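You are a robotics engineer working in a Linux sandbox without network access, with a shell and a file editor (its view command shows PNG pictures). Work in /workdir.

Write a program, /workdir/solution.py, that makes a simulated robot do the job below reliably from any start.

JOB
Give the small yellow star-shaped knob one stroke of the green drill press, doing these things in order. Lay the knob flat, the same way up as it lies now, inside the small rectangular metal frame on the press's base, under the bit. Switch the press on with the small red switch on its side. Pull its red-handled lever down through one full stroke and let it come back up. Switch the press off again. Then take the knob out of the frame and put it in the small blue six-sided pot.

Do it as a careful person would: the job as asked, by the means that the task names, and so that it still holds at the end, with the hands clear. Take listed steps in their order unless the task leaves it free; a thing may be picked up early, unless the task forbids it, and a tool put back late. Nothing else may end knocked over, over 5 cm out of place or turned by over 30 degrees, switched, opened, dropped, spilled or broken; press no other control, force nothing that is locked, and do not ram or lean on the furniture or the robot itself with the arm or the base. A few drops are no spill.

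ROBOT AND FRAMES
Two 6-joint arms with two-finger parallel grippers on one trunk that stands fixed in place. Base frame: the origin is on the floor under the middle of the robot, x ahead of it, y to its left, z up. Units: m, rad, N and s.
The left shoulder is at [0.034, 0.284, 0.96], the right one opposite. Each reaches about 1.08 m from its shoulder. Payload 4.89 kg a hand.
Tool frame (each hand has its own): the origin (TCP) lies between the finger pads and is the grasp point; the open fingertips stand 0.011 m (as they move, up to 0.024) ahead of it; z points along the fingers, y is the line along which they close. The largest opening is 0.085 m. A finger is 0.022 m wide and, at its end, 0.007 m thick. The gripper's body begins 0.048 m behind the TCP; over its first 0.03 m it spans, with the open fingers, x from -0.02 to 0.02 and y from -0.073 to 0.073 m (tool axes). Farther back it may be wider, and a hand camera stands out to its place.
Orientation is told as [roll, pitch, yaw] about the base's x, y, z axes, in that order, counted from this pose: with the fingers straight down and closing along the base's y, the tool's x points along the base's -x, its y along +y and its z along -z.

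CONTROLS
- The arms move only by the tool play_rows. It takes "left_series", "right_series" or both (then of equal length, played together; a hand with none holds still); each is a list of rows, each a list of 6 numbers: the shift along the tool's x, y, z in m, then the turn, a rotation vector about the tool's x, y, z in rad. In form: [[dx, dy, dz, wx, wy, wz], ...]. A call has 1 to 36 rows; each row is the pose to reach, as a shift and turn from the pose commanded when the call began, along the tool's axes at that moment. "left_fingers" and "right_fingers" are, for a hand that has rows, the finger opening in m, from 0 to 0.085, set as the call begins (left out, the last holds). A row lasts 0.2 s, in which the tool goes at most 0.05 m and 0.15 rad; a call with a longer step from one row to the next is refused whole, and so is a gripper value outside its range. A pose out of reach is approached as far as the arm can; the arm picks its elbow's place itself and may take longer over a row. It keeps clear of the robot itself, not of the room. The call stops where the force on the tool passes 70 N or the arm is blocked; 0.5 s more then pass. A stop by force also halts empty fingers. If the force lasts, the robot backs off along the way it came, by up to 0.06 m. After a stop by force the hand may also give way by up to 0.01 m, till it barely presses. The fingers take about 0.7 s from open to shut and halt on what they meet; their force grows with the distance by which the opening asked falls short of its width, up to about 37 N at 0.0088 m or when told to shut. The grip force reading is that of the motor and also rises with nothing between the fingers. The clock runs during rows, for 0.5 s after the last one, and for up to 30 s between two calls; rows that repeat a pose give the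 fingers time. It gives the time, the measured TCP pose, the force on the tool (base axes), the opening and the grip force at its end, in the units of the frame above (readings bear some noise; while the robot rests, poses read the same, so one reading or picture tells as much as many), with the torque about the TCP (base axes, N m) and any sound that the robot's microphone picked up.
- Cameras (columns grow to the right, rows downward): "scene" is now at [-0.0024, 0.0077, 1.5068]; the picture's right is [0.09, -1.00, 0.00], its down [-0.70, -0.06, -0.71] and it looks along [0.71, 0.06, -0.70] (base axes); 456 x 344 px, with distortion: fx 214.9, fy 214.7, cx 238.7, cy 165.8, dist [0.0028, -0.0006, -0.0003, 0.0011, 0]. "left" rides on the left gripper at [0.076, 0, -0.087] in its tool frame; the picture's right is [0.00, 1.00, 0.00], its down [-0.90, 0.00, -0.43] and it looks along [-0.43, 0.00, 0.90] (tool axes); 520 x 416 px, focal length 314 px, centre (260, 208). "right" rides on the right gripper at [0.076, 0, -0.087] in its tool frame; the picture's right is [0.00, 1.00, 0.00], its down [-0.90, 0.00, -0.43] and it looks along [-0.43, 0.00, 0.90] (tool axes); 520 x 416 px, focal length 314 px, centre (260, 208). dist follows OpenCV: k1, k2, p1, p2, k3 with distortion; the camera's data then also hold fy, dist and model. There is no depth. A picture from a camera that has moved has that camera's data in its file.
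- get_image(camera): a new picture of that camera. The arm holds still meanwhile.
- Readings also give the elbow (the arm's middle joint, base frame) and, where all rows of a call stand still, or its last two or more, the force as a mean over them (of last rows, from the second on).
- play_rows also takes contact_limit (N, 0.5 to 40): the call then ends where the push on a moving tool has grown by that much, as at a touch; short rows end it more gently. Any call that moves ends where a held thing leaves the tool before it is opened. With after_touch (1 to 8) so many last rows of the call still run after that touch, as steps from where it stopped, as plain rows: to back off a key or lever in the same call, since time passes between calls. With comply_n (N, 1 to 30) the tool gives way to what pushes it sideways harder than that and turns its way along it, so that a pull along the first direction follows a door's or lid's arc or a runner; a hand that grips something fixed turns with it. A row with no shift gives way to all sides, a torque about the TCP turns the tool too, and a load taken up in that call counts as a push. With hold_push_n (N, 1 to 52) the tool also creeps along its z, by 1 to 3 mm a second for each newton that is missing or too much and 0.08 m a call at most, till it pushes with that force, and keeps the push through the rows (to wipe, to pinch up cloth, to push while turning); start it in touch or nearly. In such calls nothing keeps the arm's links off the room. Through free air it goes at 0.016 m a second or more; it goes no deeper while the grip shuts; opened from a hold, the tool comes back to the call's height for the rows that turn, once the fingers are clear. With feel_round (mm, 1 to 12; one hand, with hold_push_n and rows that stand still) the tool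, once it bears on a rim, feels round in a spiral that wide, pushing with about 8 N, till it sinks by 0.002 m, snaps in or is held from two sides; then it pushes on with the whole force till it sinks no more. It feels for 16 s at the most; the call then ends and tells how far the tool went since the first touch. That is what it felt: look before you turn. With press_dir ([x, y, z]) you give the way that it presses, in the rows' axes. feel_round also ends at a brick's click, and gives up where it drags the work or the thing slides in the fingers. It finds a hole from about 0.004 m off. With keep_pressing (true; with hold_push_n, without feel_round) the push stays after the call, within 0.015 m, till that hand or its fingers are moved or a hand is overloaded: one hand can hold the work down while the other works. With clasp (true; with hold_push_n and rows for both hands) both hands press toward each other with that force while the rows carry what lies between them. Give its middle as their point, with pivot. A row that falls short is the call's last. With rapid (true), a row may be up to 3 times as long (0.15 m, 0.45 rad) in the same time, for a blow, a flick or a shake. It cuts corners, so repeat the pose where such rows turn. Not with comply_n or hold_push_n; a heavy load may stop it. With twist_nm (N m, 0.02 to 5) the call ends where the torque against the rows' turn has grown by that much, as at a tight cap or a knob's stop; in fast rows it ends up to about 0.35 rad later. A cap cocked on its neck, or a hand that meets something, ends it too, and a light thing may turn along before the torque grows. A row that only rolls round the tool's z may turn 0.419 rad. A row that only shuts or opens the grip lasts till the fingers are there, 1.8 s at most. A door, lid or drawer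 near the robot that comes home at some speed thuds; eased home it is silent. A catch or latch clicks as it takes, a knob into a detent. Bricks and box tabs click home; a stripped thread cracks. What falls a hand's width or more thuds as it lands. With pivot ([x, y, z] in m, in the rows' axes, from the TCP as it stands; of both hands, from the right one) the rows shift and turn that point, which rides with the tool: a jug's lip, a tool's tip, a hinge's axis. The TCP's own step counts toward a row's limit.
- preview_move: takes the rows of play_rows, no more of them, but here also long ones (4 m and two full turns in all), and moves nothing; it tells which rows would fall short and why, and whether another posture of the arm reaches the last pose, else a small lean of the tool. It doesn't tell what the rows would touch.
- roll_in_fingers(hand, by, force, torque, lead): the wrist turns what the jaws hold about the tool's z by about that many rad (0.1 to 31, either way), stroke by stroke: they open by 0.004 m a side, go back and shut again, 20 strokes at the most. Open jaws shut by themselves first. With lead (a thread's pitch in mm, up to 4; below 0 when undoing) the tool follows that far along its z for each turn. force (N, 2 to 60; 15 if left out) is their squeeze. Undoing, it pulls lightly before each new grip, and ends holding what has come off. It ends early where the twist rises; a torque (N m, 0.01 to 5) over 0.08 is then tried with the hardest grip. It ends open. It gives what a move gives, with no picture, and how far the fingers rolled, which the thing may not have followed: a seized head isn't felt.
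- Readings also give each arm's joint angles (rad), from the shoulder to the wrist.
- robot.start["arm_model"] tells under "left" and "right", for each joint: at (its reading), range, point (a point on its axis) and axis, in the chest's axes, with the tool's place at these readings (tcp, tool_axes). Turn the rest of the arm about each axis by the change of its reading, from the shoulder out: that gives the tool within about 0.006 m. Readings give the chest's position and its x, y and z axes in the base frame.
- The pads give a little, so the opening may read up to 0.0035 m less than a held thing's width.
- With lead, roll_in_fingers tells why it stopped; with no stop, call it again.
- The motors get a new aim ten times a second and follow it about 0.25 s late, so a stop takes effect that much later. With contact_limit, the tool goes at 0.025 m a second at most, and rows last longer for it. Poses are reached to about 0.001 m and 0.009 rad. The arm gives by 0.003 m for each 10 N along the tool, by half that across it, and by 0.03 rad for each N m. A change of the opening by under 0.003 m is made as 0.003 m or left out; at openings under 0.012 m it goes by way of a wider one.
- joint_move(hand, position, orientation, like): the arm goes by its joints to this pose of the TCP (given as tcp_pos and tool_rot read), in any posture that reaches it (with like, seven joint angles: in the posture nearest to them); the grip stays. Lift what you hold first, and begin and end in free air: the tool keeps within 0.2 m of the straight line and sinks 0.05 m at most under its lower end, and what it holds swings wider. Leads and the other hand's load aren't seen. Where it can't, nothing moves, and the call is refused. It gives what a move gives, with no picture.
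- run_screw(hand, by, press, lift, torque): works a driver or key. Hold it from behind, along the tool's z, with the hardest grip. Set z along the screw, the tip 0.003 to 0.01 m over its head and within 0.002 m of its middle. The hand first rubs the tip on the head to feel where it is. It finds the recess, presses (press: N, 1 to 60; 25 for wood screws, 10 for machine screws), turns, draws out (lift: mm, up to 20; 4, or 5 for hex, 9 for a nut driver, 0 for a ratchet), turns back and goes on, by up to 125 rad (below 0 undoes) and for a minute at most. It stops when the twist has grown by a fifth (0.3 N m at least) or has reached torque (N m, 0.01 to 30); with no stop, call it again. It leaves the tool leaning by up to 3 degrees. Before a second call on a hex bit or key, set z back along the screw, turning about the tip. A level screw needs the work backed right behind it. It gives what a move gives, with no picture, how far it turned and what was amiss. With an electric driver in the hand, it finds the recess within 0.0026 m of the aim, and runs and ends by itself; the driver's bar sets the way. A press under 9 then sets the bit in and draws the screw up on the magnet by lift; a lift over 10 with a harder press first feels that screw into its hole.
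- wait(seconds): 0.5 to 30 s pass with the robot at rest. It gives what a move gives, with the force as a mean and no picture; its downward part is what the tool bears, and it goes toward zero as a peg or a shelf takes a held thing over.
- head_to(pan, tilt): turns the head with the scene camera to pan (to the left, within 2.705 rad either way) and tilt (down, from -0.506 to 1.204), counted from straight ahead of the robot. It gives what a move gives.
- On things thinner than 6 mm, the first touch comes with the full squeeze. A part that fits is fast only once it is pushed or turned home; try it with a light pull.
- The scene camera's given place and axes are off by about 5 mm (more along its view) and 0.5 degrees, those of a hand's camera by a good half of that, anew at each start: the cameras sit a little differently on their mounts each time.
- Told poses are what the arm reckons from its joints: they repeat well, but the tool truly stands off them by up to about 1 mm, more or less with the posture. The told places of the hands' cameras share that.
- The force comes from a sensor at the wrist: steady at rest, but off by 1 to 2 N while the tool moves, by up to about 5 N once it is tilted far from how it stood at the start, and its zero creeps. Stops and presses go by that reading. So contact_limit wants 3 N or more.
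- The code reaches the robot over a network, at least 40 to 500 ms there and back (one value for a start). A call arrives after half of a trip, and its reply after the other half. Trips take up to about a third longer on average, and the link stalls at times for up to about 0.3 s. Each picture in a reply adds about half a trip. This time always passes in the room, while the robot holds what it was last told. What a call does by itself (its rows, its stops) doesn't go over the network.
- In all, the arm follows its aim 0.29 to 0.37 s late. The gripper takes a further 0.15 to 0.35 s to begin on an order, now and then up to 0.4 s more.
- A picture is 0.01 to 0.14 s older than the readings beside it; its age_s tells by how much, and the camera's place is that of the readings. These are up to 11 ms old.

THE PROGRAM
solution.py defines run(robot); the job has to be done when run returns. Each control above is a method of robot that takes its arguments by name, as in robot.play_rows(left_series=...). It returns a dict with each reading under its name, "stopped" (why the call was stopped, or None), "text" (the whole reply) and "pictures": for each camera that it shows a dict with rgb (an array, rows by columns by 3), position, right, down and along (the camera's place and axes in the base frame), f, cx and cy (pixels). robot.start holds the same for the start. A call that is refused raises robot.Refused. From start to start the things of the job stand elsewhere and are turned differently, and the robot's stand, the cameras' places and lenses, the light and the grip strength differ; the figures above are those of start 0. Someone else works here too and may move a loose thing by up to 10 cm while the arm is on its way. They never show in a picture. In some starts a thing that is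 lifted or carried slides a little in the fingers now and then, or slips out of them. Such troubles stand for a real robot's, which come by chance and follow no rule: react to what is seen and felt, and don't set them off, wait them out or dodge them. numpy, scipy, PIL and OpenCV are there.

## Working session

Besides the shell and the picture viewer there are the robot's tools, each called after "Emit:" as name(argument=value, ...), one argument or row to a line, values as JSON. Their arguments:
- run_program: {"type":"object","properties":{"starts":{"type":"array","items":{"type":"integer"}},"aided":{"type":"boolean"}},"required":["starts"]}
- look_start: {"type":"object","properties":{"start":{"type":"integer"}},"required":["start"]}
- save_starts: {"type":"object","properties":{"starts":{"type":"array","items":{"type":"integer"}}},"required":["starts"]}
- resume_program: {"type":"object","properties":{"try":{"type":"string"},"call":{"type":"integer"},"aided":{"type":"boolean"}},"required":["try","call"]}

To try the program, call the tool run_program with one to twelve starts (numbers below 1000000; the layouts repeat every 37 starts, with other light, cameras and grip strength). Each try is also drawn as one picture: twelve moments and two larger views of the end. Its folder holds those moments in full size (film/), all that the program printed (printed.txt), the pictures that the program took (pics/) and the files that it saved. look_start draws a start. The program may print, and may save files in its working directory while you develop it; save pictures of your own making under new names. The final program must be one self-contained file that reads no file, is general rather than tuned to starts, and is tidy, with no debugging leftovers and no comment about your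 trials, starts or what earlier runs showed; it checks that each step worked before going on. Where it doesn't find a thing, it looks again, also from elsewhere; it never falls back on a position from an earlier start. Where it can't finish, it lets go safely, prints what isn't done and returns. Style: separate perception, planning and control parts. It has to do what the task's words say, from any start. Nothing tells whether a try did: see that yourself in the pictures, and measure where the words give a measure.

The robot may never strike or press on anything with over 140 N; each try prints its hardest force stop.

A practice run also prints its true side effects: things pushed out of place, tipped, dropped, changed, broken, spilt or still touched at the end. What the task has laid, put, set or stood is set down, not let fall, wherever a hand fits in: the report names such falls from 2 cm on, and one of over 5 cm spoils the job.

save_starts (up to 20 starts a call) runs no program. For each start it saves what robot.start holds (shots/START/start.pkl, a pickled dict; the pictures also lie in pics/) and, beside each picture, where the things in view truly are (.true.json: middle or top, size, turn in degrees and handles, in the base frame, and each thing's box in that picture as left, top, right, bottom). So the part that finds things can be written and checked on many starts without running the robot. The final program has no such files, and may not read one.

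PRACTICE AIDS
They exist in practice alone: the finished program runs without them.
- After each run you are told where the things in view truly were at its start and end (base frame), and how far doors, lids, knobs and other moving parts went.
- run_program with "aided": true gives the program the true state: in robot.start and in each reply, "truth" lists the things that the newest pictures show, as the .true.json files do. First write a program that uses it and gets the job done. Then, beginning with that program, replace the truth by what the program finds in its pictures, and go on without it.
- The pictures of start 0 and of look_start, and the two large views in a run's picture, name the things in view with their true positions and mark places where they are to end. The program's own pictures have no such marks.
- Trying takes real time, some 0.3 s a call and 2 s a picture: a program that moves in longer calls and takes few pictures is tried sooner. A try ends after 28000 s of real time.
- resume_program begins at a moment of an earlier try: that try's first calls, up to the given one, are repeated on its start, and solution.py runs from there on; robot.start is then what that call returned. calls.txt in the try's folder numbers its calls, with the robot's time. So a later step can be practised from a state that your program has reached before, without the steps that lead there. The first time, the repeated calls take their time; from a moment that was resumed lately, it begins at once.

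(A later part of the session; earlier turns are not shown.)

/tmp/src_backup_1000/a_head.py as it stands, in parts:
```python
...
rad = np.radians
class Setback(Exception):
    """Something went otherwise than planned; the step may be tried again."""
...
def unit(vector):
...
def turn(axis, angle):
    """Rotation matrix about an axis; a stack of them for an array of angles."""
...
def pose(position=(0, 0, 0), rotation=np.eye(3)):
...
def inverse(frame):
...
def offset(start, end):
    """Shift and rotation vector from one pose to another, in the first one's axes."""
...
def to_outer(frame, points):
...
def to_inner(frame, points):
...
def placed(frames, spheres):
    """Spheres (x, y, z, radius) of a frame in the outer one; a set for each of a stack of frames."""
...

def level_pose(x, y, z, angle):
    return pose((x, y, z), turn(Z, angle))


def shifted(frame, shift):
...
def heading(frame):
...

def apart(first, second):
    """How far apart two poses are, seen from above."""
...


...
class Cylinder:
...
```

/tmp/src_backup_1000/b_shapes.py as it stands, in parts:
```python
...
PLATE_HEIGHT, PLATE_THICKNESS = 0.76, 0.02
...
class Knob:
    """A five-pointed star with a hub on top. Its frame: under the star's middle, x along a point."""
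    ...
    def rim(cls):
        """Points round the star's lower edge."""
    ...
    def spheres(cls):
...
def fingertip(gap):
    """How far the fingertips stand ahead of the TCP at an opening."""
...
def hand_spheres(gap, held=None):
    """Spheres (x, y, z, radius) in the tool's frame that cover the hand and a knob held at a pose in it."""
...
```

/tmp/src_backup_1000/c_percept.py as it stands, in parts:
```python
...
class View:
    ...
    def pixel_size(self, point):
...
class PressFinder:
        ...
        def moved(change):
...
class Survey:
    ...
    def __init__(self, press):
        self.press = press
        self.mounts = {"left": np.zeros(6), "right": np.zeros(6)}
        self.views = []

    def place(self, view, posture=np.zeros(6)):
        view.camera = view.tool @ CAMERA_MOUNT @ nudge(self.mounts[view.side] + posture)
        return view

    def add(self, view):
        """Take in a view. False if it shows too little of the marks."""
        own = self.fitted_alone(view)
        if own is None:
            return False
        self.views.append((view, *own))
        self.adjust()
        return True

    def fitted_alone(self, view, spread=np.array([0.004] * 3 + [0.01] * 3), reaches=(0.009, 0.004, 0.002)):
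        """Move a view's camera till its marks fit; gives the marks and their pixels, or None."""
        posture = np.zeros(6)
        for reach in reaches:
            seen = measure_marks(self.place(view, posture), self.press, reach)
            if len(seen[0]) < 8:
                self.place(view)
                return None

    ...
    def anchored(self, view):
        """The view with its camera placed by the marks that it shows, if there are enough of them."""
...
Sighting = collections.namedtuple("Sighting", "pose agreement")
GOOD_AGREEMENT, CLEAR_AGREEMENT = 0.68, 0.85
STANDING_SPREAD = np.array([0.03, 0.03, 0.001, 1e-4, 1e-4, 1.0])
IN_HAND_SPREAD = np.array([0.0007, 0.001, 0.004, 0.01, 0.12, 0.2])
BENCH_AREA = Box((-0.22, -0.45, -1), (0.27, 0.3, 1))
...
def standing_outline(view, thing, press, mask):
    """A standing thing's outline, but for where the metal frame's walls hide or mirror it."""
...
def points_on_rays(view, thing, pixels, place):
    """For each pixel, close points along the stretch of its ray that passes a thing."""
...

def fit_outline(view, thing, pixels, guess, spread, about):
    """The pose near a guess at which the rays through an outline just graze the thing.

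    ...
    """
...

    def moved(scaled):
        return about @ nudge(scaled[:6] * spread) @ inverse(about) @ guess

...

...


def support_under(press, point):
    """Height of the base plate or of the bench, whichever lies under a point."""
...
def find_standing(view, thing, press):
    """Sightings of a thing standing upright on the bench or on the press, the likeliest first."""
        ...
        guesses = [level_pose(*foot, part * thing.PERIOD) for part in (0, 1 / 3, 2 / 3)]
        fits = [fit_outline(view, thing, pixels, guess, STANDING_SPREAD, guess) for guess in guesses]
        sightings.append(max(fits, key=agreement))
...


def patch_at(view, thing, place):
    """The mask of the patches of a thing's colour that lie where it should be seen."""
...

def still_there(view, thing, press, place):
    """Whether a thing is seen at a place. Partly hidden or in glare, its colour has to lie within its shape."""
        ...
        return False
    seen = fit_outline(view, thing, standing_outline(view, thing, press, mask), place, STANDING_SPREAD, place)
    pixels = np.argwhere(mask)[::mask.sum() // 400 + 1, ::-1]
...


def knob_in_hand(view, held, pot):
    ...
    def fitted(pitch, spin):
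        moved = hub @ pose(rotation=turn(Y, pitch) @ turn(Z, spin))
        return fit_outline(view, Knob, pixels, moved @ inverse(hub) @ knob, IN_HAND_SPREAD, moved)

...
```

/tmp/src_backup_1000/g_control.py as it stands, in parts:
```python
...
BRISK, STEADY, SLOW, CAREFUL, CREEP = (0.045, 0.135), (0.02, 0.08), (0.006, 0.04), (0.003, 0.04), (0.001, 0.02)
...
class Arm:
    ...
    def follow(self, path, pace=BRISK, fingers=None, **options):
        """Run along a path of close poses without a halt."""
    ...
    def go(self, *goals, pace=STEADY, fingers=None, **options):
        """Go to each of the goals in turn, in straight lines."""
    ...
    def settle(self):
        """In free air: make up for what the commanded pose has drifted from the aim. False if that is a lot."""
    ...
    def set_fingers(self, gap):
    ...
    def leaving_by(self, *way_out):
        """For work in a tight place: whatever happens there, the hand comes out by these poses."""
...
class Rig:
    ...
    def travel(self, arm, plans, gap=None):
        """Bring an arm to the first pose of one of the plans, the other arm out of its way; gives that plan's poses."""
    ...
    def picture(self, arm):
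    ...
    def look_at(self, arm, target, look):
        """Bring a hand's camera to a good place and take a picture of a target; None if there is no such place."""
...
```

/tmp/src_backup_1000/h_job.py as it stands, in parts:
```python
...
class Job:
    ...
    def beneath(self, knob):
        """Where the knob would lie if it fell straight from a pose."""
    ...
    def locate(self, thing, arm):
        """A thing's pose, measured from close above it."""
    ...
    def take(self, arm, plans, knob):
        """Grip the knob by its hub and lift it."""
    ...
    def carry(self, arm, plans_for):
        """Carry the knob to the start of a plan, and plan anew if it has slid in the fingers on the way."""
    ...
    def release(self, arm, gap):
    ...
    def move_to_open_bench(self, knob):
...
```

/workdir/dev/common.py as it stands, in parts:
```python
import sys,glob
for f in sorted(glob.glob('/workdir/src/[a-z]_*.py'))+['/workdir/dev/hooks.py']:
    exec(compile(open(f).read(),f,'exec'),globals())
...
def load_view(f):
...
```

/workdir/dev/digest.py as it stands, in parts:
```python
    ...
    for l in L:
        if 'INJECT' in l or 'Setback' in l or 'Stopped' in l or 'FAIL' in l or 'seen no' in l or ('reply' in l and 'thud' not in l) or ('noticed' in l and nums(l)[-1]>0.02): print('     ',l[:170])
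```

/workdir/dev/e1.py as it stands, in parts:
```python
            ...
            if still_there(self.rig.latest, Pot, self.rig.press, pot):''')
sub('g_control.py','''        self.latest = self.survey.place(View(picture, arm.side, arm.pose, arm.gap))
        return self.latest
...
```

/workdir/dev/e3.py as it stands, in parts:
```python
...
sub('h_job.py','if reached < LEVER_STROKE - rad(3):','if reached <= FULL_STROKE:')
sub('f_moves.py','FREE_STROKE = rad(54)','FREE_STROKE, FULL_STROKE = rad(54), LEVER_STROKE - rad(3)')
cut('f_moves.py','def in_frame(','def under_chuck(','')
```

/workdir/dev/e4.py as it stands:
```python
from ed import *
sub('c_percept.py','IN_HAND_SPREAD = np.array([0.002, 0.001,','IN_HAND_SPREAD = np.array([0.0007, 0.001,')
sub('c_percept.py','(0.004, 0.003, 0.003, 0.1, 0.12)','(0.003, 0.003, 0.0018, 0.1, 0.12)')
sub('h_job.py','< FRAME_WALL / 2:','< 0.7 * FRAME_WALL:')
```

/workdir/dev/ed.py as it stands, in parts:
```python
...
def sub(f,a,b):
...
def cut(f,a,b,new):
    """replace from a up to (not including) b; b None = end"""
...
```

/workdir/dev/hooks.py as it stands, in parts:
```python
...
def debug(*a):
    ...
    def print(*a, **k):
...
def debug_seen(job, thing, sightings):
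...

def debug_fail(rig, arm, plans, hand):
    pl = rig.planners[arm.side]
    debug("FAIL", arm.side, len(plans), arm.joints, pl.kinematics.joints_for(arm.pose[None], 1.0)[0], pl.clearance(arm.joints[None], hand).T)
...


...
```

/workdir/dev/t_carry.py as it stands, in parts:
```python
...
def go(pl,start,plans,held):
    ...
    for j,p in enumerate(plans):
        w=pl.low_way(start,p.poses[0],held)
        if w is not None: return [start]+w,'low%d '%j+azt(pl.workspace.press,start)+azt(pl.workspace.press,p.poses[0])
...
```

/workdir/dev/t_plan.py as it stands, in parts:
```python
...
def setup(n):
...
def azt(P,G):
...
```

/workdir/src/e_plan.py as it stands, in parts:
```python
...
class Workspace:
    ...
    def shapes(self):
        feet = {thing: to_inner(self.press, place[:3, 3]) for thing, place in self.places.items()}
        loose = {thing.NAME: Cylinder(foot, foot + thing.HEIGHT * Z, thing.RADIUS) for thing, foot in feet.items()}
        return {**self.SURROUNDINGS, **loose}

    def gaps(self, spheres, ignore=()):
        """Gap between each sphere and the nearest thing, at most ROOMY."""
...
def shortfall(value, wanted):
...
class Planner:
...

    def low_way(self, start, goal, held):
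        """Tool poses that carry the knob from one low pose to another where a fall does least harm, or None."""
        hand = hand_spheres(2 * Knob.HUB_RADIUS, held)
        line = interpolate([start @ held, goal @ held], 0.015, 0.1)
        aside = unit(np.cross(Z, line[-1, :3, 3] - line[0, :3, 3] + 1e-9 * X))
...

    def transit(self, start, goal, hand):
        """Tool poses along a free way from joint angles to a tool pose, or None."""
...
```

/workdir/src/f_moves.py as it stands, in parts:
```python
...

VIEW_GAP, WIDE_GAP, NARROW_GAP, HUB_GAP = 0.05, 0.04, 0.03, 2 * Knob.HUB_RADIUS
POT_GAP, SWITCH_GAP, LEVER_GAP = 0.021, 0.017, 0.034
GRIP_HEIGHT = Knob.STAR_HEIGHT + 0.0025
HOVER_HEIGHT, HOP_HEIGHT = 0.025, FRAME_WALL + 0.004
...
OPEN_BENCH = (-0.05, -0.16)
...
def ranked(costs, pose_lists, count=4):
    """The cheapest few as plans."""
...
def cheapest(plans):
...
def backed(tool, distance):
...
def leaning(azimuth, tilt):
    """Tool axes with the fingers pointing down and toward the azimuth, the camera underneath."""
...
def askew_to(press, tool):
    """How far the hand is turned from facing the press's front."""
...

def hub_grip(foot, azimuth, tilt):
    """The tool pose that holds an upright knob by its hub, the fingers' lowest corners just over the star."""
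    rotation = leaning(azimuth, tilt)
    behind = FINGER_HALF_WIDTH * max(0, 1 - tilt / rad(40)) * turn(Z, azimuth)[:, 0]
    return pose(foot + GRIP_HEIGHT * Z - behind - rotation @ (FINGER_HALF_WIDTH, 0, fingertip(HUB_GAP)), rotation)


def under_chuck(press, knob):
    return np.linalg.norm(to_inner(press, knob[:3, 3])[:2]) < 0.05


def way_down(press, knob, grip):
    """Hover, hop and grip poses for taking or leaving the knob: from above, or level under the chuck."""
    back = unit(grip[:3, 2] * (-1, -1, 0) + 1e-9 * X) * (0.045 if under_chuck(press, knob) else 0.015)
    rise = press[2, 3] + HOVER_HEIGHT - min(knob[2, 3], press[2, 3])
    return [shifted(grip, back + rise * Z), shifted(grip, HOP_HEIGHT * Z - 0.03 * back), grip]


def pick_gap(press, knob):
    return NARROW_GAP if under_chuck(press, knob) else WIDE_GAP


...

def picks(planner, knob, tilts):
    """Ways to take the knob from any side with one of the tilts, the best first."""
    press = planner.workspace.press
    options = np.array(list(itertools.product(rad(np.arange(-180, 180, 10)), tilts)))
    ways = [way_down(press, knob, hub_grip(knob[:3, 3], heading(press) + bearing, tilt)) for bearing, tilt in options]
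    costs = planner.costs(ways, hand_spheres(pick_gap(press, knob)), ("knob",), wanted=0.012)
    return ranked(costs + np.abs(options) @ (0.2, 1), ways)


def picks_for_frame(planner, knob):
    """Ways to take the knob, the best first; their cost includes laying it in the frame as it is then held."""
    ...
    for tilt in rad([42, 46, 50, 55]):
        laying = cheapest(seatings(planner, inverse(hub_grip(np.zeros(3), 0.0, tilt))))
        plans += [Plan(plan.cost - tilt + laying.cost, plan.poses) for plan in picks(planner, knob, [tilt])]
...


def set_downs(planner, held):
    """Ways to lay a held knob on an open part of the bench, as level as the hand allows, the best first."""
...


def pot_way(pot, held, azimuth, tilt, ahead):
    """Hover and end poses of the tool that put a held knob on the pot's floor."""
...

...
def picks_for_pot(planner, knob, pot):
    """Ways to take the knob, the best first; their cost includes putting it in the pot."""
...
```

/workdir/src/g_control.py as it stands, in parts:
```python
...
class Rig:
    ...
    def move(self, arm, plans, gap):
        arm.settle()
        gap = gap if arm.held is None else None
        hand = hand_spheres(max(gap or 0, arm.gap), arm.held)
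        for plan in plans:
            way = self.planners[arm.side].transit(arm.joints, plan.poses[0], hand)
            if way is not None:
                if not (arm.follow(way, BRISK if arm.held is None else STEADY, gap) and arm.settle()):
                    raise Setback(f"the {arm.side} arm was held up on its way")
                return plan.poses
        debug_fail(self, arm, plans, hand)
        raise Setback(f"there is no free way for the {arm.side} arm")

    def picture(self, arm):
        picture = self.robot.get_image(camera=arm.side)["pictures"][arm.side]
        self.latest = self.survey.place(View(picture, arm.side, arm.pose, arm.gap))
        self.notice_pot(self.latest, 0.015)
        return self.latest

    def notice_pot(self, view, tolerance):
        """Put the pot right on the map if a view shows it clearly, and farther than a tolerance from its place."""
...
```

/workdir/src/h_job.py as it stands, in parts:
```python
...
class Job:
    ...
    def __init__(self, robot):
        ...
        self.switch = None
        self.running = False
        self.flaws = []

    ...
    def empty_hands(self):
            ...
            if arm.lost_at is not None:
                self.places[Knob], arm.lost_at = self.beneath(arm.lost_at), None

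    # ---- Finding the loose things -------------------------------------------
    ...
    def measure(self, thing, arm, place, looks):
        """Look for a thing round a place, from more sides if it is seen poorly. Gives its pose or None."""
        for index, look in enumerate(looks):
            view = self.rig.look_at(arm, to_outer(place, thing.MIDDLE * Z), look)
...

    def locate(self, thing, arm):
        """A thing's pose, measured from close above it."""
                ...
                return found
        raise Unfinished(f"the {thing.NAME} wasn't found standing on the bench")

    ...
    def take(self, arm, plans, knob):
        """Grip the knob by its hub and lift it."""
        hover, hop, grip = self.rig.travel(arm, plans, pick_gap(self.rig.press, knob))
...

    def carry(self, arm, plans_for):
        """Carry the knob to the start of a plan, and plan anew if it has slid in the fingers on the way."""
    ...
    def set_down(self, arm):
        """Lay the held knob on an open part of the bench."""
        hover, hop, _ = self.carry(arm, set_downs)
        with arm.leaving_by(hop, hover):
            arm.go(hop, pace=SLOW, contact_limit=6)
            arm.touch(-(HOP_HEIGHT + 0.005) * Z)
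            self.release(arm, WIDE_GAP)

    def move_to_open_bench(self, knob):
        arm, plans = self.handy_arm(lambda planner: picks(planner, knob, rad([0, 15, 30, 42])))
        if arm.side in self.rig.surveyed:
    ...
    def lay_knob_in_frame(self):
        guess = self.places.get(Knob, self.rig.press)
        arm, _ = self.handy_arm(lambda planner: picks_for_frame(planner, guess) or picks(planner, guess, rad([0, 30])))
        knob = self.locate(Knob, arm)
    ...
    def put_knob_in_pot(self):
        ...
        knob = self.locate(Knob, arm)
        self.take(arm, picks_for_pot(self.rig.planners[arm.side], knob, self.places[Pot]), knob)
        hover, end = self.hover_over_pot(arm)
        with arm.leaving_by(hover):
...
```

View /workdir/dev/c1.png

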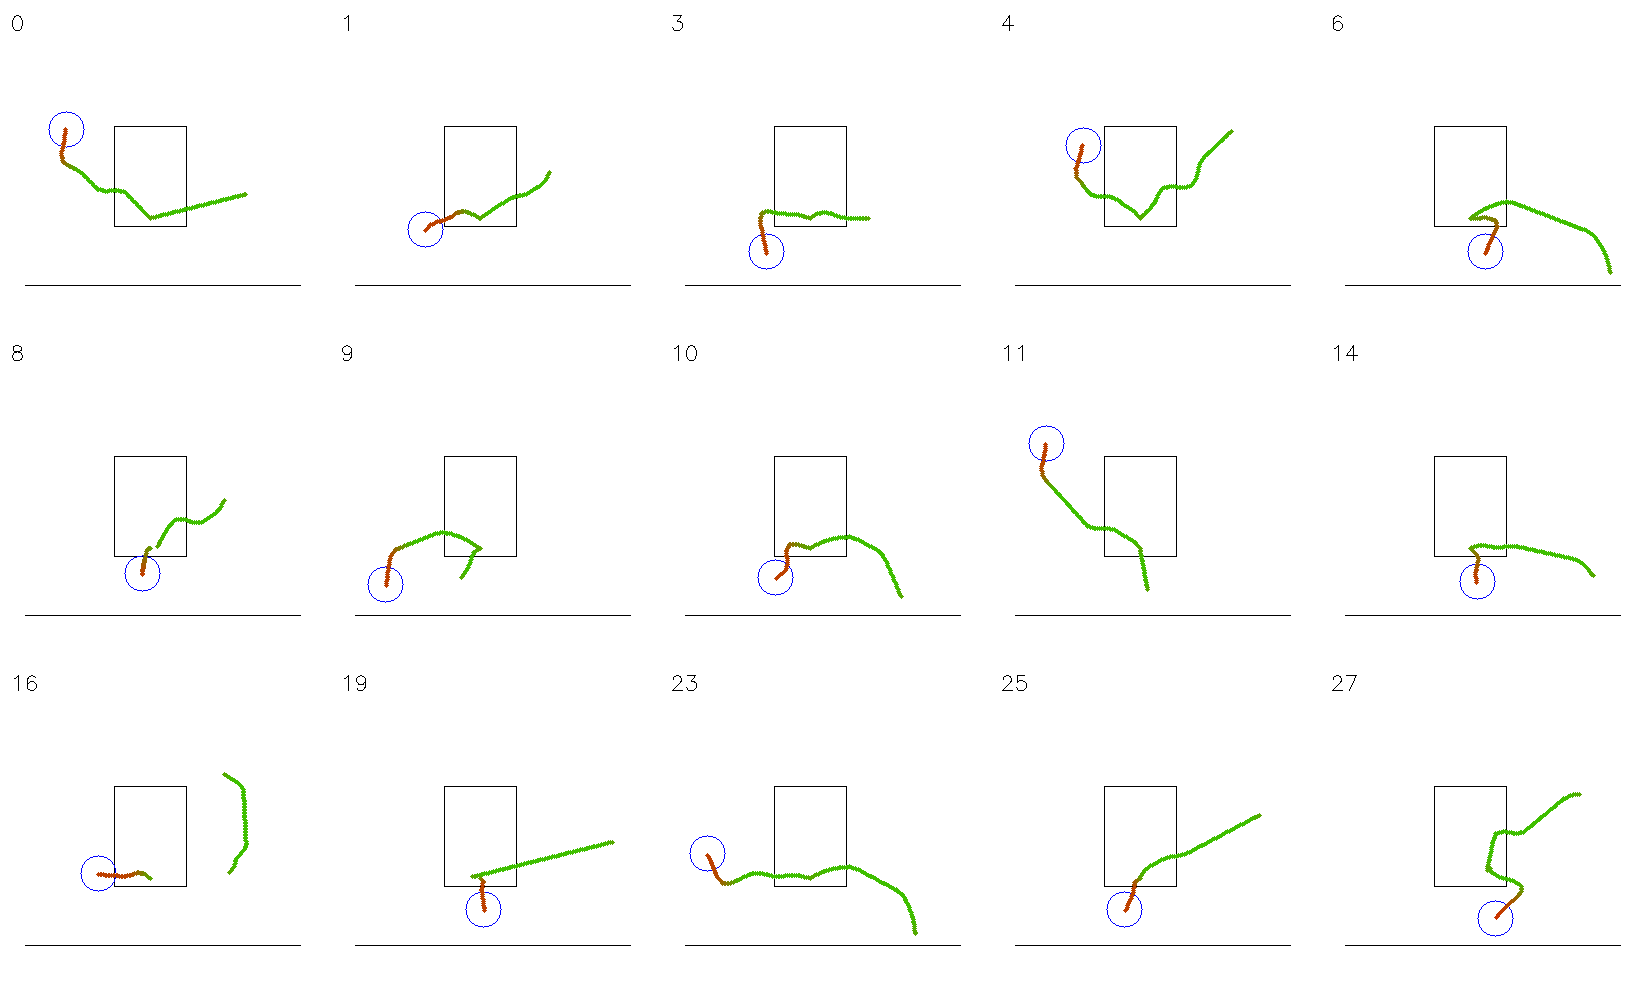

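```bash
cd /workdir/dev && python - <<'EOF'
from ed import *
E='e_plan.py'; F='f_moves.py'; G='g_control.py'; C='c_percept.py'; H='h_job.py'; A='a_head.py'; B='b_shapes.py'
sub(E,'''    def low_way(self, start, goal, held):
        """Tool poses that carry the knob from one low pose to another where a fall does least harm, or None."""
        hand = hand_spheres(2 * Knob.HUB_RADIUS, held)
''','''    def low_way(self, start, goal, hand, held):
        """Tool poses that carry the knob from one low pose to another where a fall does least harm, or None."""
''')
cut(G,'''        gap = gap if arm.held is None else None
''','''    def picture(self, arm):''','''        gap = gap if arm.held is None else None
        for poses, way in self.routes(arm, plans, hand_spheres(max(gap or 0, arm.gap), arm.held)):
            if way is not None:
                if not (arm.follow(way, BRISK if arm.held is None else STEADY, gap) and arm.settle()):
                    raise Setback(f"the {arm.side} arm was held up on its way")
                return poses
        debug_fail(self, arm, plans)
        raise Setback(f"there is no free way for the {arm.side} arm")

    def routes(self, arm, plans, hand):
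        """Each plan's poses with a way to the first one or None; with the knob in hand, low ways come first."""
        planner = self.planners[arm.side]
        if arm.held is not None:
            yield from ((plan.poses, planner.low_way(arm.aim, plan.poses[0], hand, arm.held)) for plan in plans)
            debug("no low way")
        yield from ((plan.poses, planner.transit(arm.joints, plan.poses[0], hand)) for plan in plans)

''')
sub('/workdir/dev/hooks.py','''def debug_fail(rig, arm, plans, hand):
''','''def debug_fail(rig, arm, plans):
    hand = hand_spheres(arm.gap, arm.held)
''')
sub('/workdir/dev/t_carry.py','pl.low_way(start,p.poses[0],held)','pl.low_way(start,p.poses[0],hand_spheres(HUB_GAP,held),held)')

# ---- perception
cut(C,'''def fit_outline(view, thing, pixels, guess, spread, about):''','''    def moved(scaled):
        return about''','''def fit_outlines(thing, outlines, guess, spread, about):
    """The pose near a guess at which the rays through outlines, each a view and its pixels, just graze the thing.

    The spread tells how far it may shift along and turn about the axes of the given frame.
    """
    if min(len(pixels) for _, pixels in outlines) < 20:
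        return Sighting(guess, 0.0)
    points = np.vstack([points_on_rays(view, thing, pixels, guess) for view, pixels in outlines])
    pixel = np.mean([view.pixel_size(guess[:3, 3]) for view, _ in outlines])

''')
sub(C,'fit_outline(view, thing, pixels, guess, STANDING_SPREAD, guess)','fit_outlines(thing, [(view, pixels)], guess, STANDING_SPREAD, guess)')
sub(C,'fit_outline(view, thing, standing_outline(view, thing, press, mask), place, STANDING_SPREAD, place)','fit_outlines(thing, [(view, standing_outline(view, thing, press, mask))], place, STANDING_SPREAD, place)')
sub(C,'fit_outline(view, Knob, pixels, moved @ inverse(hub) @ knob, IN_HAND_SPREAD, moved)','fit_outlines(Knob, [(view, pixels)], moved @ inverse(hub) @ knob, IN_HAND_SPREAD, moved)')
sub(C,'''IN_HAND_SPREAD =''','''FALLEN_SPREAD = np.array([0.02, 0.02, 0.02, 0.5, 0.5, 1.0])
IN_HAND_SPREAD =''')
sub(C,'''def still_there(view''','''def find_fallen(views, press, place):
    """A sighting of the knob near a place, whichever way up it lies, from views of different sides."""
    masks = [(view, patch_at(view, Knob, place)) for view in views]
    outlines = [(view, standing_outline(view, Knob, press, mask)) for view, mask in masks if mask.any()]
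    outlines = [(view, pixels) for view, pixels in outlines if len(pixels) >= 20]
    if len(outlines) < 2:
        return Sighting(place, 0.0)
    to_middle = pose(Knob.MIDDLE * Z)

    def fitted(middle):
        return fit_outlines(Knob, outlines, middle @ inverse(to_middle), FALLEN_SPREAD, middle)

    leans = [(0, 0), (0, 180), *itertools.product(range(0, 360, 60), (45, 90, 135))]
    rough = [fitted(place @ to_middle @ pose(rotation=turn(Z, azimuth) @ turn(Y, tilt))) for azimuth, tilt in rad(leans)]
    return max((fitted(seen.pose @ level_pose(0, 0, Knob.MIDDLE, part * Knob.PERIOD))
                for seen in sorted(rough, key=agreement)[-3:] for part in (0, 1 / 3, 2 / 3)), key=agreement)


def still_there(view''')
EOF
grep -n "fit_outline(" *.py ../src/*.py | head; cat > t_fallen.py <<'EOF'
from common import *
import time
def test(run,vs):
    V=[load_view(glob.glob(f'/workdir/runs/{run}/v{v:02d}_*.pkl')[0]) for v in vs]
    P=V[0][1]['press']; views=[v for v,D in V]
    S=[find_standing(v,Knob,P) for v in views]
    print(run,vs,'upright',[(round(s[0].agreement,2),np.round(1000*to_inner(P,s[0].pose[:3,3]))) if s else None for s in S])
    t=time.time(); s=find_fallen(views,P,[x for x in S if x][0][0].pose)
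    k=inverse(P)@s.pose
    print('   fallen %.2f'%s.agreement,np.round(1000*to_outer(k,0.00575*Z),1),'tilt %.1f az %.0f'%(np.degrees(np.arccos(k[2,2])),np.degrees(np.arctan2(k[1,2],k[0,2]))),'lowest %.1f'%(1000*min(to_outer(k,Knob.rim())[:,2].min(),to_outer(k,Knob.rim()+0.0115*Z)[:,2].min())),'%.1fs'%(time.time()-t))
if __name__=='__main__':
    test(sys.argv[1],list(map(int,sys.argv[2:])))
EOF
sed -n 1,200p ../runs/017_start9014/log.txt | grep -n "seen\|INJECT\|Setback" | head -20; grep "seen\|INJECT\|Setback" ../runs/017_start9017/log.txt | tail -32
```

```text
e1.py:23:sub('c_percept.py','seen = fit_outline(view, thing, outline(view, thing, press, mask), place, STANDING_SPREAD, place)','seen = fit_outline(view, thing, standing_outline(view, thing, press, mask), place, STANDING_SPREAD, place)')
7:[ 27.6 v6] seen knob 0.93 [-152.1 -209.8  -19.6] 26.4
10:[ 42.0 v7] INJECT drop at 0.9066 [-0.0679 -0.0207  0.0249]
11:PRINT Setback: the knob slipped out of the fingers.
12:[ 49.8 v8] seen knob 0.53 [-83.6 -34.6 -20. ] 10.8
13:[ 57.0 v9] seen knob 0.51 [-81.  -24.5 -18.5] 31.5
14:[ 64.0 v10] seen knob 0.61 [-81.4 -37.  -18.9] 7.0
15:[ 68.4 v11] seen knob 0.56 [-76.8 -30.2 -18. ] 16.8
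16:[ 80.4 v13] seen knob 0.59 [-81.4 -26.2 -18.4] 25.5
17:[ 82.8 v14] seen knob 0.57 [-80.9 -24.6 -18.9] 30.7
18:[ 86.9 v15] seen knob 0.63 [-81.3 -36.9 -19.3] 5.7
19:[ 90.2 v16] seen knob 0.54 [-76.6 -30.2 -18.6] 16.7
20:[ 95.2 v17] seen no knob
21:[102.3 v18] seen no knob
22:[105.3 v19] seen knob 0.63 [-86.4 -29.9 -18.8] 22.9
23:[107.9 v20] seen knob 0.51 [-80.8 -24.7 -18.7] 30.3
24:[114.9 v21] seen knob 0.61 [-81.4 -37.5 -19.5] 6.9
25:[119.3 v22] seen knob 0.58 [-77.  -30.1 -18. ] 16.9
26:[122.2 v23] seen no knob
27:[125.4 v24] seen no knob
28:[130.9 v25] seen no knob
[764.7 v123] seen knob 0.70 [-120.9  -10.8  -18.9] 28.3
PRINT Setback: the knob isn't where it was.
[775.4 v125] seen pot 0.99 [-125.6   93.5  -20.2] -26.6
[779.0 v126] seen knob 0.40 [-115.   -13.4  -19.4] 16.1
[784.5 v127] seen knob 0.64 [-114.7   -6.5  -18.7] 10.9
[790.0 v128] seen knob 0.43 [-115.2  -15.8  -19.8] 9.0
[793.8 v129] seen knob 0.35 [-109.4  -11.7  -18.9] -3.0
[809.9 v131] seen knob 0.43 [-114.1  -12.5  -19.5] 16.1
[815.1 v132] seen knob 0.65 [-114.7   -6.5  -18.9] 10.8
[820.5 v133] seen knob 0.41 [-114.9  -15.6  -19.7] 9.3
[824.4 v134] seen knob 0.36 [-109.1  -11.6  -19.1] -3.5
[827.6 v135] seen no knob
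[830.9 v136] seen no knob
[834.3 v137] seen no knob
[836.6 v138] seen no knob
[840.0 v139] seen knob 0.71 [-120.9  -10.7  -19. ] 28.3
PRINT Setback: the knob isn't where it was.
[850.8 v141] seen pot 0.98 [-125.6   93.3  -20.1] -26.3
[854.5 v142] seen knob 0.43 [-115.1  -13.1  -19.3] 15.3
[859.9 v143] seen knob 0.62 [-114.5   -6.1  -19.3] 10.6
[865.3 v144] seen knob 0.43 [-116.1  -16.1  -19.7] 8.7
[869.1 v145] seen knob 0.37 [-110.3  -11.3  -18.3] -1.2
[885.0 v147] seen knob 0.44 [-114.   -12.9  -19.2] 16.2
[890.3 v148] seen knob 0.65 [-114.5   -6.1  -19.3] 10.4
[895.7 v149] seen knob 0.42 [-116.   -16.2  -20.1] 8.1
[899.5 v150] seen knob 0.35 [-109.6  -11.8  -18.7] -3.5
[902.7 v151] seen no knob
[906.0 v152] seen no knob
[909.4 v153] seen no knob
[911.7 v154] seen no knob
[915.0 v155] seen knob 0.72 [-120.9  -10.6  -19.1] 28.2
PRINT Setback: the knob isn't where it was.
```

```bash
cd /workdir/dev && export OMP_NUM_THREADS=1; (for v in "8 9 10" "9 10" "8 9" "10 11"; do python t_fallen.py 017_start9014 $v; done > a.txt & for v in "126 127 128" "127 128" "126 127" "128 129"; do python t_fallen.py 017_start9017 $v; done > b.txt; wait); cat a.txt b.txt
```

```text
017_start9014 [8, 9, 10] upright [(np.float64(0.53), array([-84., -35., -19.])), (np.float64(0.51), array([-81., -25., -19.])), (np.float64(0.61), array([-82., -38., -19.]))]
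   fallen 0.93 [-85.4 -31.   -2.5] tilt 44.7 az 179 lowest -20.6 10.4s
017_start9014 [9, 10] upright [(np.float64(0.51), array([-81., -25., -19.])), (np.float64(0.61), array([-82., -38., -19.]))]
   fallen 0.92 [-85.4 -31.   -2.5] tilt 45.3 az 179 lowest -20.7 6.9s
017_start9014 [8, 9] upright [(np.float64(0.53), array([-84., -35., -19.])), (np.float64(0.51), array([-81., -25., -19.]))]
   fallen 0.95 [-85.4 -31.   -2.7] tilt 44.5 az 179 lowest -20.7 6.4s
017_start9014 [10, 11] upright [(np.float64(0.61), array([-82., -38., -19.])), (np.float64(0.55), array([-76., -30., -19.]))]
   fallen 0.86 [-85.4 -30.7  -2. ] tilt 43.3 az 179 lowest -19.8 7.2s
017_start9017 [126, 127, 128] upright [(np.float64(0.41), array([-115.,  -13.,  -19.])), (np.float64(0.65), array([-115.,   -6.,  -19.])), (np.float64(0.43), array([-116.,  -16.,  -20.]))]
   fallen 0.92 [-118.   -13.8   -2.5] tilt 134.1 az 116 lowest -20.7 9.5s
017_start9017 [127, 128] upright [(np.float64(0.65), array([-115.,   -6.,  -19.])), (np.float64(0.43), array([-116.,  -16.,  -20.]))]
   fallen 0.92 [-118.   -13.7   -2.4] tilt 133.0 az 116 lowest -20.8 6.2s
017_start9017 [126, 127] upright [(np.float64(0.41), array([-115.,  -13.,  -19.])), (np.float64(0.65), array([-115.,   -6.,  -19.]))]
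   fallen 0.93 [-118.   -13.7   -2.5] tilt 135.1 az 115 lowest -20.6 6.6s
017_start9017 [128, 129] upright [(np.float64(0.43), array([-116.,  -16.,  -20.])), (np.float64(0.35), array([-110.,  -12.,  -19.]))]
   fallen 0.90 [-118.3  -13.7   -2.5] tilt 134.5 az 114 lowest -20.6 6.2s
```

```bash
cd /workdir/dev && python - <<'EOF'
from ed import *
E='e_plan.py'; F='f_moves.py'; G='g_control.py'; C='c_percept.py'; H='h_job.py'; A='a_head.py'; B='b_shapes.py'
sub(A,'''def level_pose(''','''def underside(spheres):
    return (spheres[:, 2] - spheres[:, 3]).min()


def level_pose(''')
sub(A,'''def apart(first''','''def unspun(frame):
    """The frame with the same origin and z axis that is turned least from upright."""
    return pose(frame[:3, 3], turn(unit(np.cross(Z, frame[:3, 2]) + 1e-9 * X), np.arccos(min(frame[2, 2], 1.0))))


def apart(first''')
sub(E,'''        feet = {thing: to_inner(self.press, place[:3, 3]) for thing, place in self.places.items()}
        loose = {thing.NAME: Cylinder(foot, foot + thing.HEIGHT * Z, thing.RADIUS) for thing, foot in feet.items()}
''','''        loose = {thing.NAME: Cylinder(*to_outer(inverse(self.press) @ place, [0 * Z, thing.HEIGHT * Z]), thing.RADIUS)
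                 for thing, place in self.places.items()}
''')
sub(F,'''VIEW_GAP, WIDE_GAP, NARROW_GAP, HUB_GAP = 0.05, 0.04, 0.03, 2 * Knob.HUB_RADIUS
POT_GAP, SWITCH_GAP, LEVER_GAP = 0.021, 0.017, 0.034
''','''HUB_GAP, STAR_GAP = 2 * Knob.HUB_RADIUS, 0.039
NARROW_GAP, WIDE_GAP, WIDEST_GAP = 0.03, 0.04, 0.058
VIEW_GAP, POT_GAP, SWITCH_GAP, LEVER_GAP = 0.05, 0.021, 0.017, 0.034
''')
sub(F,'''def hub_grip(foot, azimuth, tilt):
    """The tool pose that holds an upright knob by its hub, the fingers' lowest corners just over the star."""
''','''def hub_grip(azimuth, tilt):
    """The tool pose, from the knob's foot, that holds its hub with the fingers' lowest corners just over the star."""
''')
sub(F,'pose(foot + GRIP_HEIGHT * Z - behind','pose(GRIP_HEIGHT * Z - behind')
sub(F,'''def under_chuck(press, knob):''','''def star_grip(knob, azimuth, tilt):
    """The tool pose that holds a knob across its star, with the fingertips a little past the middle."""
    return backed(pose(to_outer(knob, Knob.STAR_HEIGHT / 2 * Z), leaning(azimuth, tilt)), fingertip(STAR_GAP) - 0.007)


def overturned(knob):
    return knob[2, 2] < np.cos(rad(60))


def under_chuck(press, knob):''')
sub(F,'''    rise = press[2, 3] + HOVER_HEIGHT - min(knob[2, 3], press[2, 3])
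''','''    rise = HOVER_HEIGHT + max(0.0, press[2, 3] - underside(placed(knob, Knob.spheres())))
''')
sub(F,'''    return NARROW_GAP if under_chuck(press, knob) else WIDE_GAP
''','''    if overturned(knob):
        return WIDEST_GAP
    return NARROW_GAP if under_chuck(press, knob) else WIDE_GAP
''')
cut(F,'''def picks(planner, knob, tilts):''','''    costs = planner.costs(ways, hand_spheres(pick_gap''','''def picks(planner, knob, tilts):
    """Ways to take the knob by its hub, from any side with one of the tilts, the best first."""
    if overturned(knob):
        return []
    press, foot = planner.workspace.press, unspun(knob)
    options = np.array(list(itertools.product(rad(np.arange(-180, 180, 10)), tilts)))
    ways = [way_down(press, knob, foot @ hub_grip(heading(press) + bearing, tilt)) for bearing, tilt in options]
''')
sub(F,'inverse(hub_grip(np.zeros(3), 0.0, tilt))','inverse(hub_grip(0.0, tilt))')
cut(F,'''def set_downs(planner, held):''','''def pot_way(''','''def picks_for_bench(planner, knob):
    """Ways to take the knob, the best first. An overturned one is taken so that the wrist can turn it far back."""
    if not overturned(knob):
        return picks(planner, knob, rad([0, 15, 30, 42]))
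    on_its_head = knob[2, 2] < np.cos(rad(165))
    leans = rad(np.arange(0, 360, 30)) if on_its_head else [np.arctan2(knob[1, 2], knob[0, 2])]
    options = np.array(list(itertools.product(leans, (1, -1), rad(np.arange(-30, 56, 5)))))
    grips = [star_grip(knob, lean + np.pi * (sign > 0), sign * swing) for lean, sign, swing in options]
    ways = [way_down(planner.workspace.press, knob, grip) for grip in grips]
    return ranked(planner.costs(ways, hand_spheres(WIDEST_GAP), ("knob",), wanted=0.005) - 3 * options[:, 2], ways)


def set_downs(planner, held):
    """Ways to lay a held knob on an open part of the bench, as upright as the hand allows, the best first."""
    press = planner.workspace.press
    hang = np.arctan2(-held[0, 2], -held[2, 2])
    sloped = pose(rotation=turn(held[1, :3], hang - np.clip(hang, rad(-50), rad(50)))) @ inverse(held)
    resting = shifted(sloped, -underside(placed(sloped, hand_spheres(HUB_GAP, held))) * Z)
    spots = itertools.product((-0.13, -0.08, -0.03, 0.02), (-0.2, -0.16, -0.12, 0.12, 0.16), [-PLATE_THICKNESS])
    options = np.array([(*spot, angle) for spot in spots for angle in rad(np.arange(-180, 180, 30))])
    knobs = [press @ level_pose(*option) for option in options]
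    ways = [way_down(press, knob, knob @ resting) for knob in knobs]
    around = np.array([(*to_outer(knob, 0.02 * Z), Knob.RADIUS) for knob in knobs])
    crowded = shortfall(planner.workspace.gaps(around, ("bench", "knob")), 0.05)
    askew = np.array([askew_to(press, way[0]) for way in ways])
    far = np.hypot(*(options[:, :2] - OPEN_BENCH).T)
    costs = planner.costs(ways, hand_spheres(WIDEST_GAP), ("bench", "knob"), wanted=0.012)
    return ranked(costs + 8 * crowded + 0.3 * askew + 3 * far, ways)


''')

# ---- job
sub(H,'''        self.running = False
''','''        self.running = self.fallen = False
''')
sub(H,'''                self.places[Knob], arm.lost_at = self.beneath(arm.lost_at), None
''','''                self.places[Knob], arm.lost_at, self.fallen = self.beneath(arm.lost_at), None, True
''')
cut(H,'''        for index, look in enumerate(looks):''','''    def locate(self''','''        views = []
        for index, look in enumerate(looks):
            view = self.rig.look_at(arm, to_outer(place, thing.MIDDLE * Z), look)
            sightings = find_standing(self.rig.survey.anchored(view), thing, self.rig.press) if view else []
            debug_seen(self, thing, sightings)
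            if not sightings:
                if index > 0 and not views:
                    break
                continue
            views.append(view)
            seen = rough = sightings[0]
            if thing is Knob and self.fallen:
                rough = min(sightings, key=lambda sighting: apart(sighting.pose, place))
                seen = find_fallen(views, self.rig.press, rough.pose)
                debug_fallen(self, seen)
            if seen.agreement > GOOD_AGREEMENT:
                self.places[thing] = seen.pose
                if apart(seen.pose, place) < 0.03:
                    return seen.pose
            place = rough.pose
        return None

''')
sub(H,'''f"the {thing.NAME} wasn't found standing on the bench"''','''f"the {thing.NAME} wasn't found on the bench"''')
cut(H,'''        """Grip the knob by its hub and lift it."""''','''    def carry(self''','''        """Grip the knob, by its hub unless it is overturned, and lift it."""
        opening, width = pick_gap(self.rig.press, knob), STAR_GAP if overturned(knob) else HUB_GAP
        hover, hop, grip = self.rig.travel(arm, plans, opening)
        if not still_there(self.rig.picture(arm), Knob, self.rig.press, knob):
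            raise Setback("the knob isn't where it was")
        with arm.leaving_by(hop, hover):
            arm.go(hop, grip, pace=SLOW, contact_limit=5)
            if np.linalg.norm(offset(arm.pose, grip)[:3]) < 0.005:
                arm.set_fingers(0.0)
            debug("gripped", arm.gap)
            if abs(arm.gap - width) > 0.19 * width:
                arm.set_fingers(opening)
                raise Setback("the fingers didn't get hold of the knob")
            arm.held = inverse(arm.pose) @ shifted(knob, (arm.pose[:3, 3] - grip[:3, 3]) * Z)
            self.fallen = overturned(knob)
            del self.places[Knob]

''')
sub(H,'''        hover, hop, _ = self.carry(arm, set_downs)
''','''        hover, hop, _ = self.rig.travel(arm, set_downs(self.rig.planners[arm.side], arm.held))
''')
sub(H,'self.release(arm, WIDE_GAP)','self.release(arm, WIDEST_GAP)')
sub(H,'lambda planner: picks(planner, knob, rad([0, 15, 30, 42])))','lambda planner: picks_for_bench(planner, knob))')
sub(H,'picks_for_frame(planner, guess) or picks(planner, guess, rad([0, 30])))','picks_for_frame(planner, guess) or picks_for_bench(planner, guess))')
sub(H,'''        self.take(arm, picks_for_pot(self.rig.planners[arm.side], knob, self.places[Pot]), knob)
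''','''        plans = picks_for_pot(self.rig.planners[arm.side], knob, self.places[Pot])
        if not plans:
            self.move_to_open_bench(knob)
            return False
        self.take(arm, plans, knob)
''')
open('/workdir/dev/hooks.py','a').write('''def debug_fallen(job, seen):
    k = inverse(job.rig.press) @ seen.pose
    debug("fallen %.2f" % seen.agreement, np.round(1000 * k[:3, 3], 1), "tilt %.1f az %.0f" % (np.degrees(np.arccos(min(1, k[2, 2]))), np.degrees(np.arctan2(k[1, 2], k[0, 2]))), "under %.1f" % (1000 * underside(placed(k, Knob.spheres()))))


''')
sub('/workdir/dev/digest.py',"if 'INJECT' in l or","if 'INJECT' in l or ('fallen' in l and 'fallen 0.00' not in l) or 'no low' in l or")
EOF
cat > t_right.py <<'EOF'
from t_plan import *
rng=np.random.default_rng(int(sys.argv[1]))
def lying(P,x,y,az,t):
    k=P@pose((x,y,0),turn(Z,az)@turn(Y,t)@turn(Z,rng.uniform(0,6))); 
    pts=to_outer(k,np.vstack([Knob.rim(),Knob.rim()+0.0115*Z,0.008*unit(Knob.rim())+0.024*Z]))
    return shifted(k,(support_under(P,k[:3,3])-pts[:,2].min())*Z)
for trial in range(int(sys.argv[2])):
    n=rng.integers(37); s,P,W,K,O,pl,pk,q=setup(n)
    while True:
        x,y=rng.uniform(-0.16,0.06),rng.uniform(-0.22,0.18)
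        side=max(abs(x-0.0275)-0.1005,abs(y)-0.072)
        if abs(side)>0.025 and apart(P@pose((x,y,0)),O)>0.06 and not(x>0.04 and abs(y)<0.05): break
    K=lying(P,x,y,rng.uniform(-np.pi,np.pi),rad(rng.choice([135,135,135,90,180])))
    out='%2d %4d %4d'%(n,1000*x,1000*y); t=time.time()
    for r in range(4):
        k=inverse(P)@K; tilt=np.degrees(np.arccos(k[2,2])); az=np.arctan2(k[1,2],k[0,2]); out+=' | t%3d az%4d'%(tilt,np.degrees(az))
        W.places[Knob]=K
        ps={g:picks_for_bench(pl[g],K) for g in pl}; h=min(pl,key=lambda h:cheapest(ps[h]).cost+(1.2 if h=='left' else 0))
        if not ps[h]: out+=' NO PICK'; break
        p=ps[h][0]; ok=pl[h].transit(q[h],p.poses[0],hand_spheres(WIDEST_GAP)) is not None
        held=inverse(p.poses[-1])@K; del W.places[Knob]
        sd=set_downs(pl[h],held); out+=' %s %s %s'%(h[0],azt(P,p.poses[-1]),'' if ok else 'NOWAY')
        if not sd: out+=' NO SETDOWN'; break
        hand=hand_spheres(STAR_GAP,held)
        low=[pl[h].low_way(p.poses[0],d.poses[0],hand,held) is not None for d in sd[:2]]
        k=inverse(P)@sd[0].poses[-1]@held; tilt=np.degrees(np.arccos(k[2,2])); az=np.arctan2(k[1,2],k[0,2])
        out+=' -> %3d %s'%(tilt,'low' if any(low) else 'HIGH')
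        if tilt<68: out+=' UP'; break
        K=lying(P,*k[:2,3],az,rad(90 if tilt<105 else 135))
    print(out,'%.0fs'%(time.time()-t),flush=True)
EOF
export OMP_NUM_THREADS=1; (python t_right.py 1 16 > a.txt 2>&1 & python t_right.py 2 16 > b.txt 2>&1; wait); cat a.txt b.txt
```

```text
17   49 -162 | t135 az 161 r  -18/50  ->  34 low UP 1s
32  -39 -208 | t134 az  91 r  -89/10  ->  74 HIGH | t 89 az -65 r  115/25  ->  14 low UP 2s
16 -130  -58 | t 89 az-106 NO PICK 0s
 0  -98  -25 | t 89 az 173 r   -7/55  ->   0 low UP 2s
 3  -40 -109 | t 89 az-122 r   58/55  ->   0 low UP 1s
15 -134   29 | t135 az  99 r  -80/40  ->  44 low UP 1s
28 -151   -8 | t179 az -14 r   60/55  ->  74 low | t 89 az  -6 r  174/20  ->  20 low UP 2s
28  -29 -115 | t179 az 122 r   30/55  ->  75 low | t 89 az   7 r -173/20  ->  20 low UP 2s
36 -127  107 | t 89 az  65 r   66/ 5  ->  44 HIGH UP 1s
32   16 -143 | t135 az-150 r   29/55  ->  30 low UP 1s
24   32  -31 | t180 az -81 r   45/55  ->  75 low | t 89 az  -8 r  171/35  ->   4 low UP 2s
 9   23 -107 | t 89 az-102 r   77/30  ->   9 low UP 1s
31   52 -159 | t179 az  -6 r   15/55  ->  75 low | t 89 az   1 r    0/ 0  ->  40 low UP 2s
21 -154   49 | t135 az 150 r  -29/50  ->  34 low UP 2s
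17  -14 -121 | t180 az  96 r  -30/55  ->  75 low | t 89 az  -6 r  174/25  ->  14 low UP 3s
11   21 -154 | t135 az -44 NO PICK 0s
30  -94  105 | t135 az-146 r   33/55  ->  30 low UP 1s
30 -118 -197 | t 89 az -81 r   99/30  ->   9 low UP 0s
11 -126  -46 | t135 az  60 r -119/50  ->  34 low UP 2s
 8  -73 -145 | t 89 az -55 r  125/25  ->  15 low UP 1s
25   -7 -177 | t180 az-142 r   15/55  ->  74 low | t 89 az  13 r    0/ 0  ->  39 low UP 2s
19   26   37 | t 89 az -33 NO PICK 0s
29   29  -44 | t135 az 141 NO PICK 0s
/workdir/dev/t_right.py:26: RuntimeWarning: invalid value encountered in arccos
  k=inverse(P)@sd[0].poses[-1]@held; tilt=np.degrees(np.arccos(k[2,2])); az=np.arctan2(k[1,2],k[0,2])
Traceback (most recent call last):
  File "/workdir/dev/t_right.py", line 27, in <module>
    out+=' -> %3d %s'%(tilt,'low' if any(low) else 'HIGH')
         ~~~~~~~~~~~~^~~~~~~~~~~~~~~~~~~~~~~~~~~~~~~~~~~~~
ValueError: cannot convert float NaN to integer
```

```bash
cd /workdir && python dev/build.py drop && python -m pyflakes solution.py 2>/dev/null | head
```

```text
2155 lines
```

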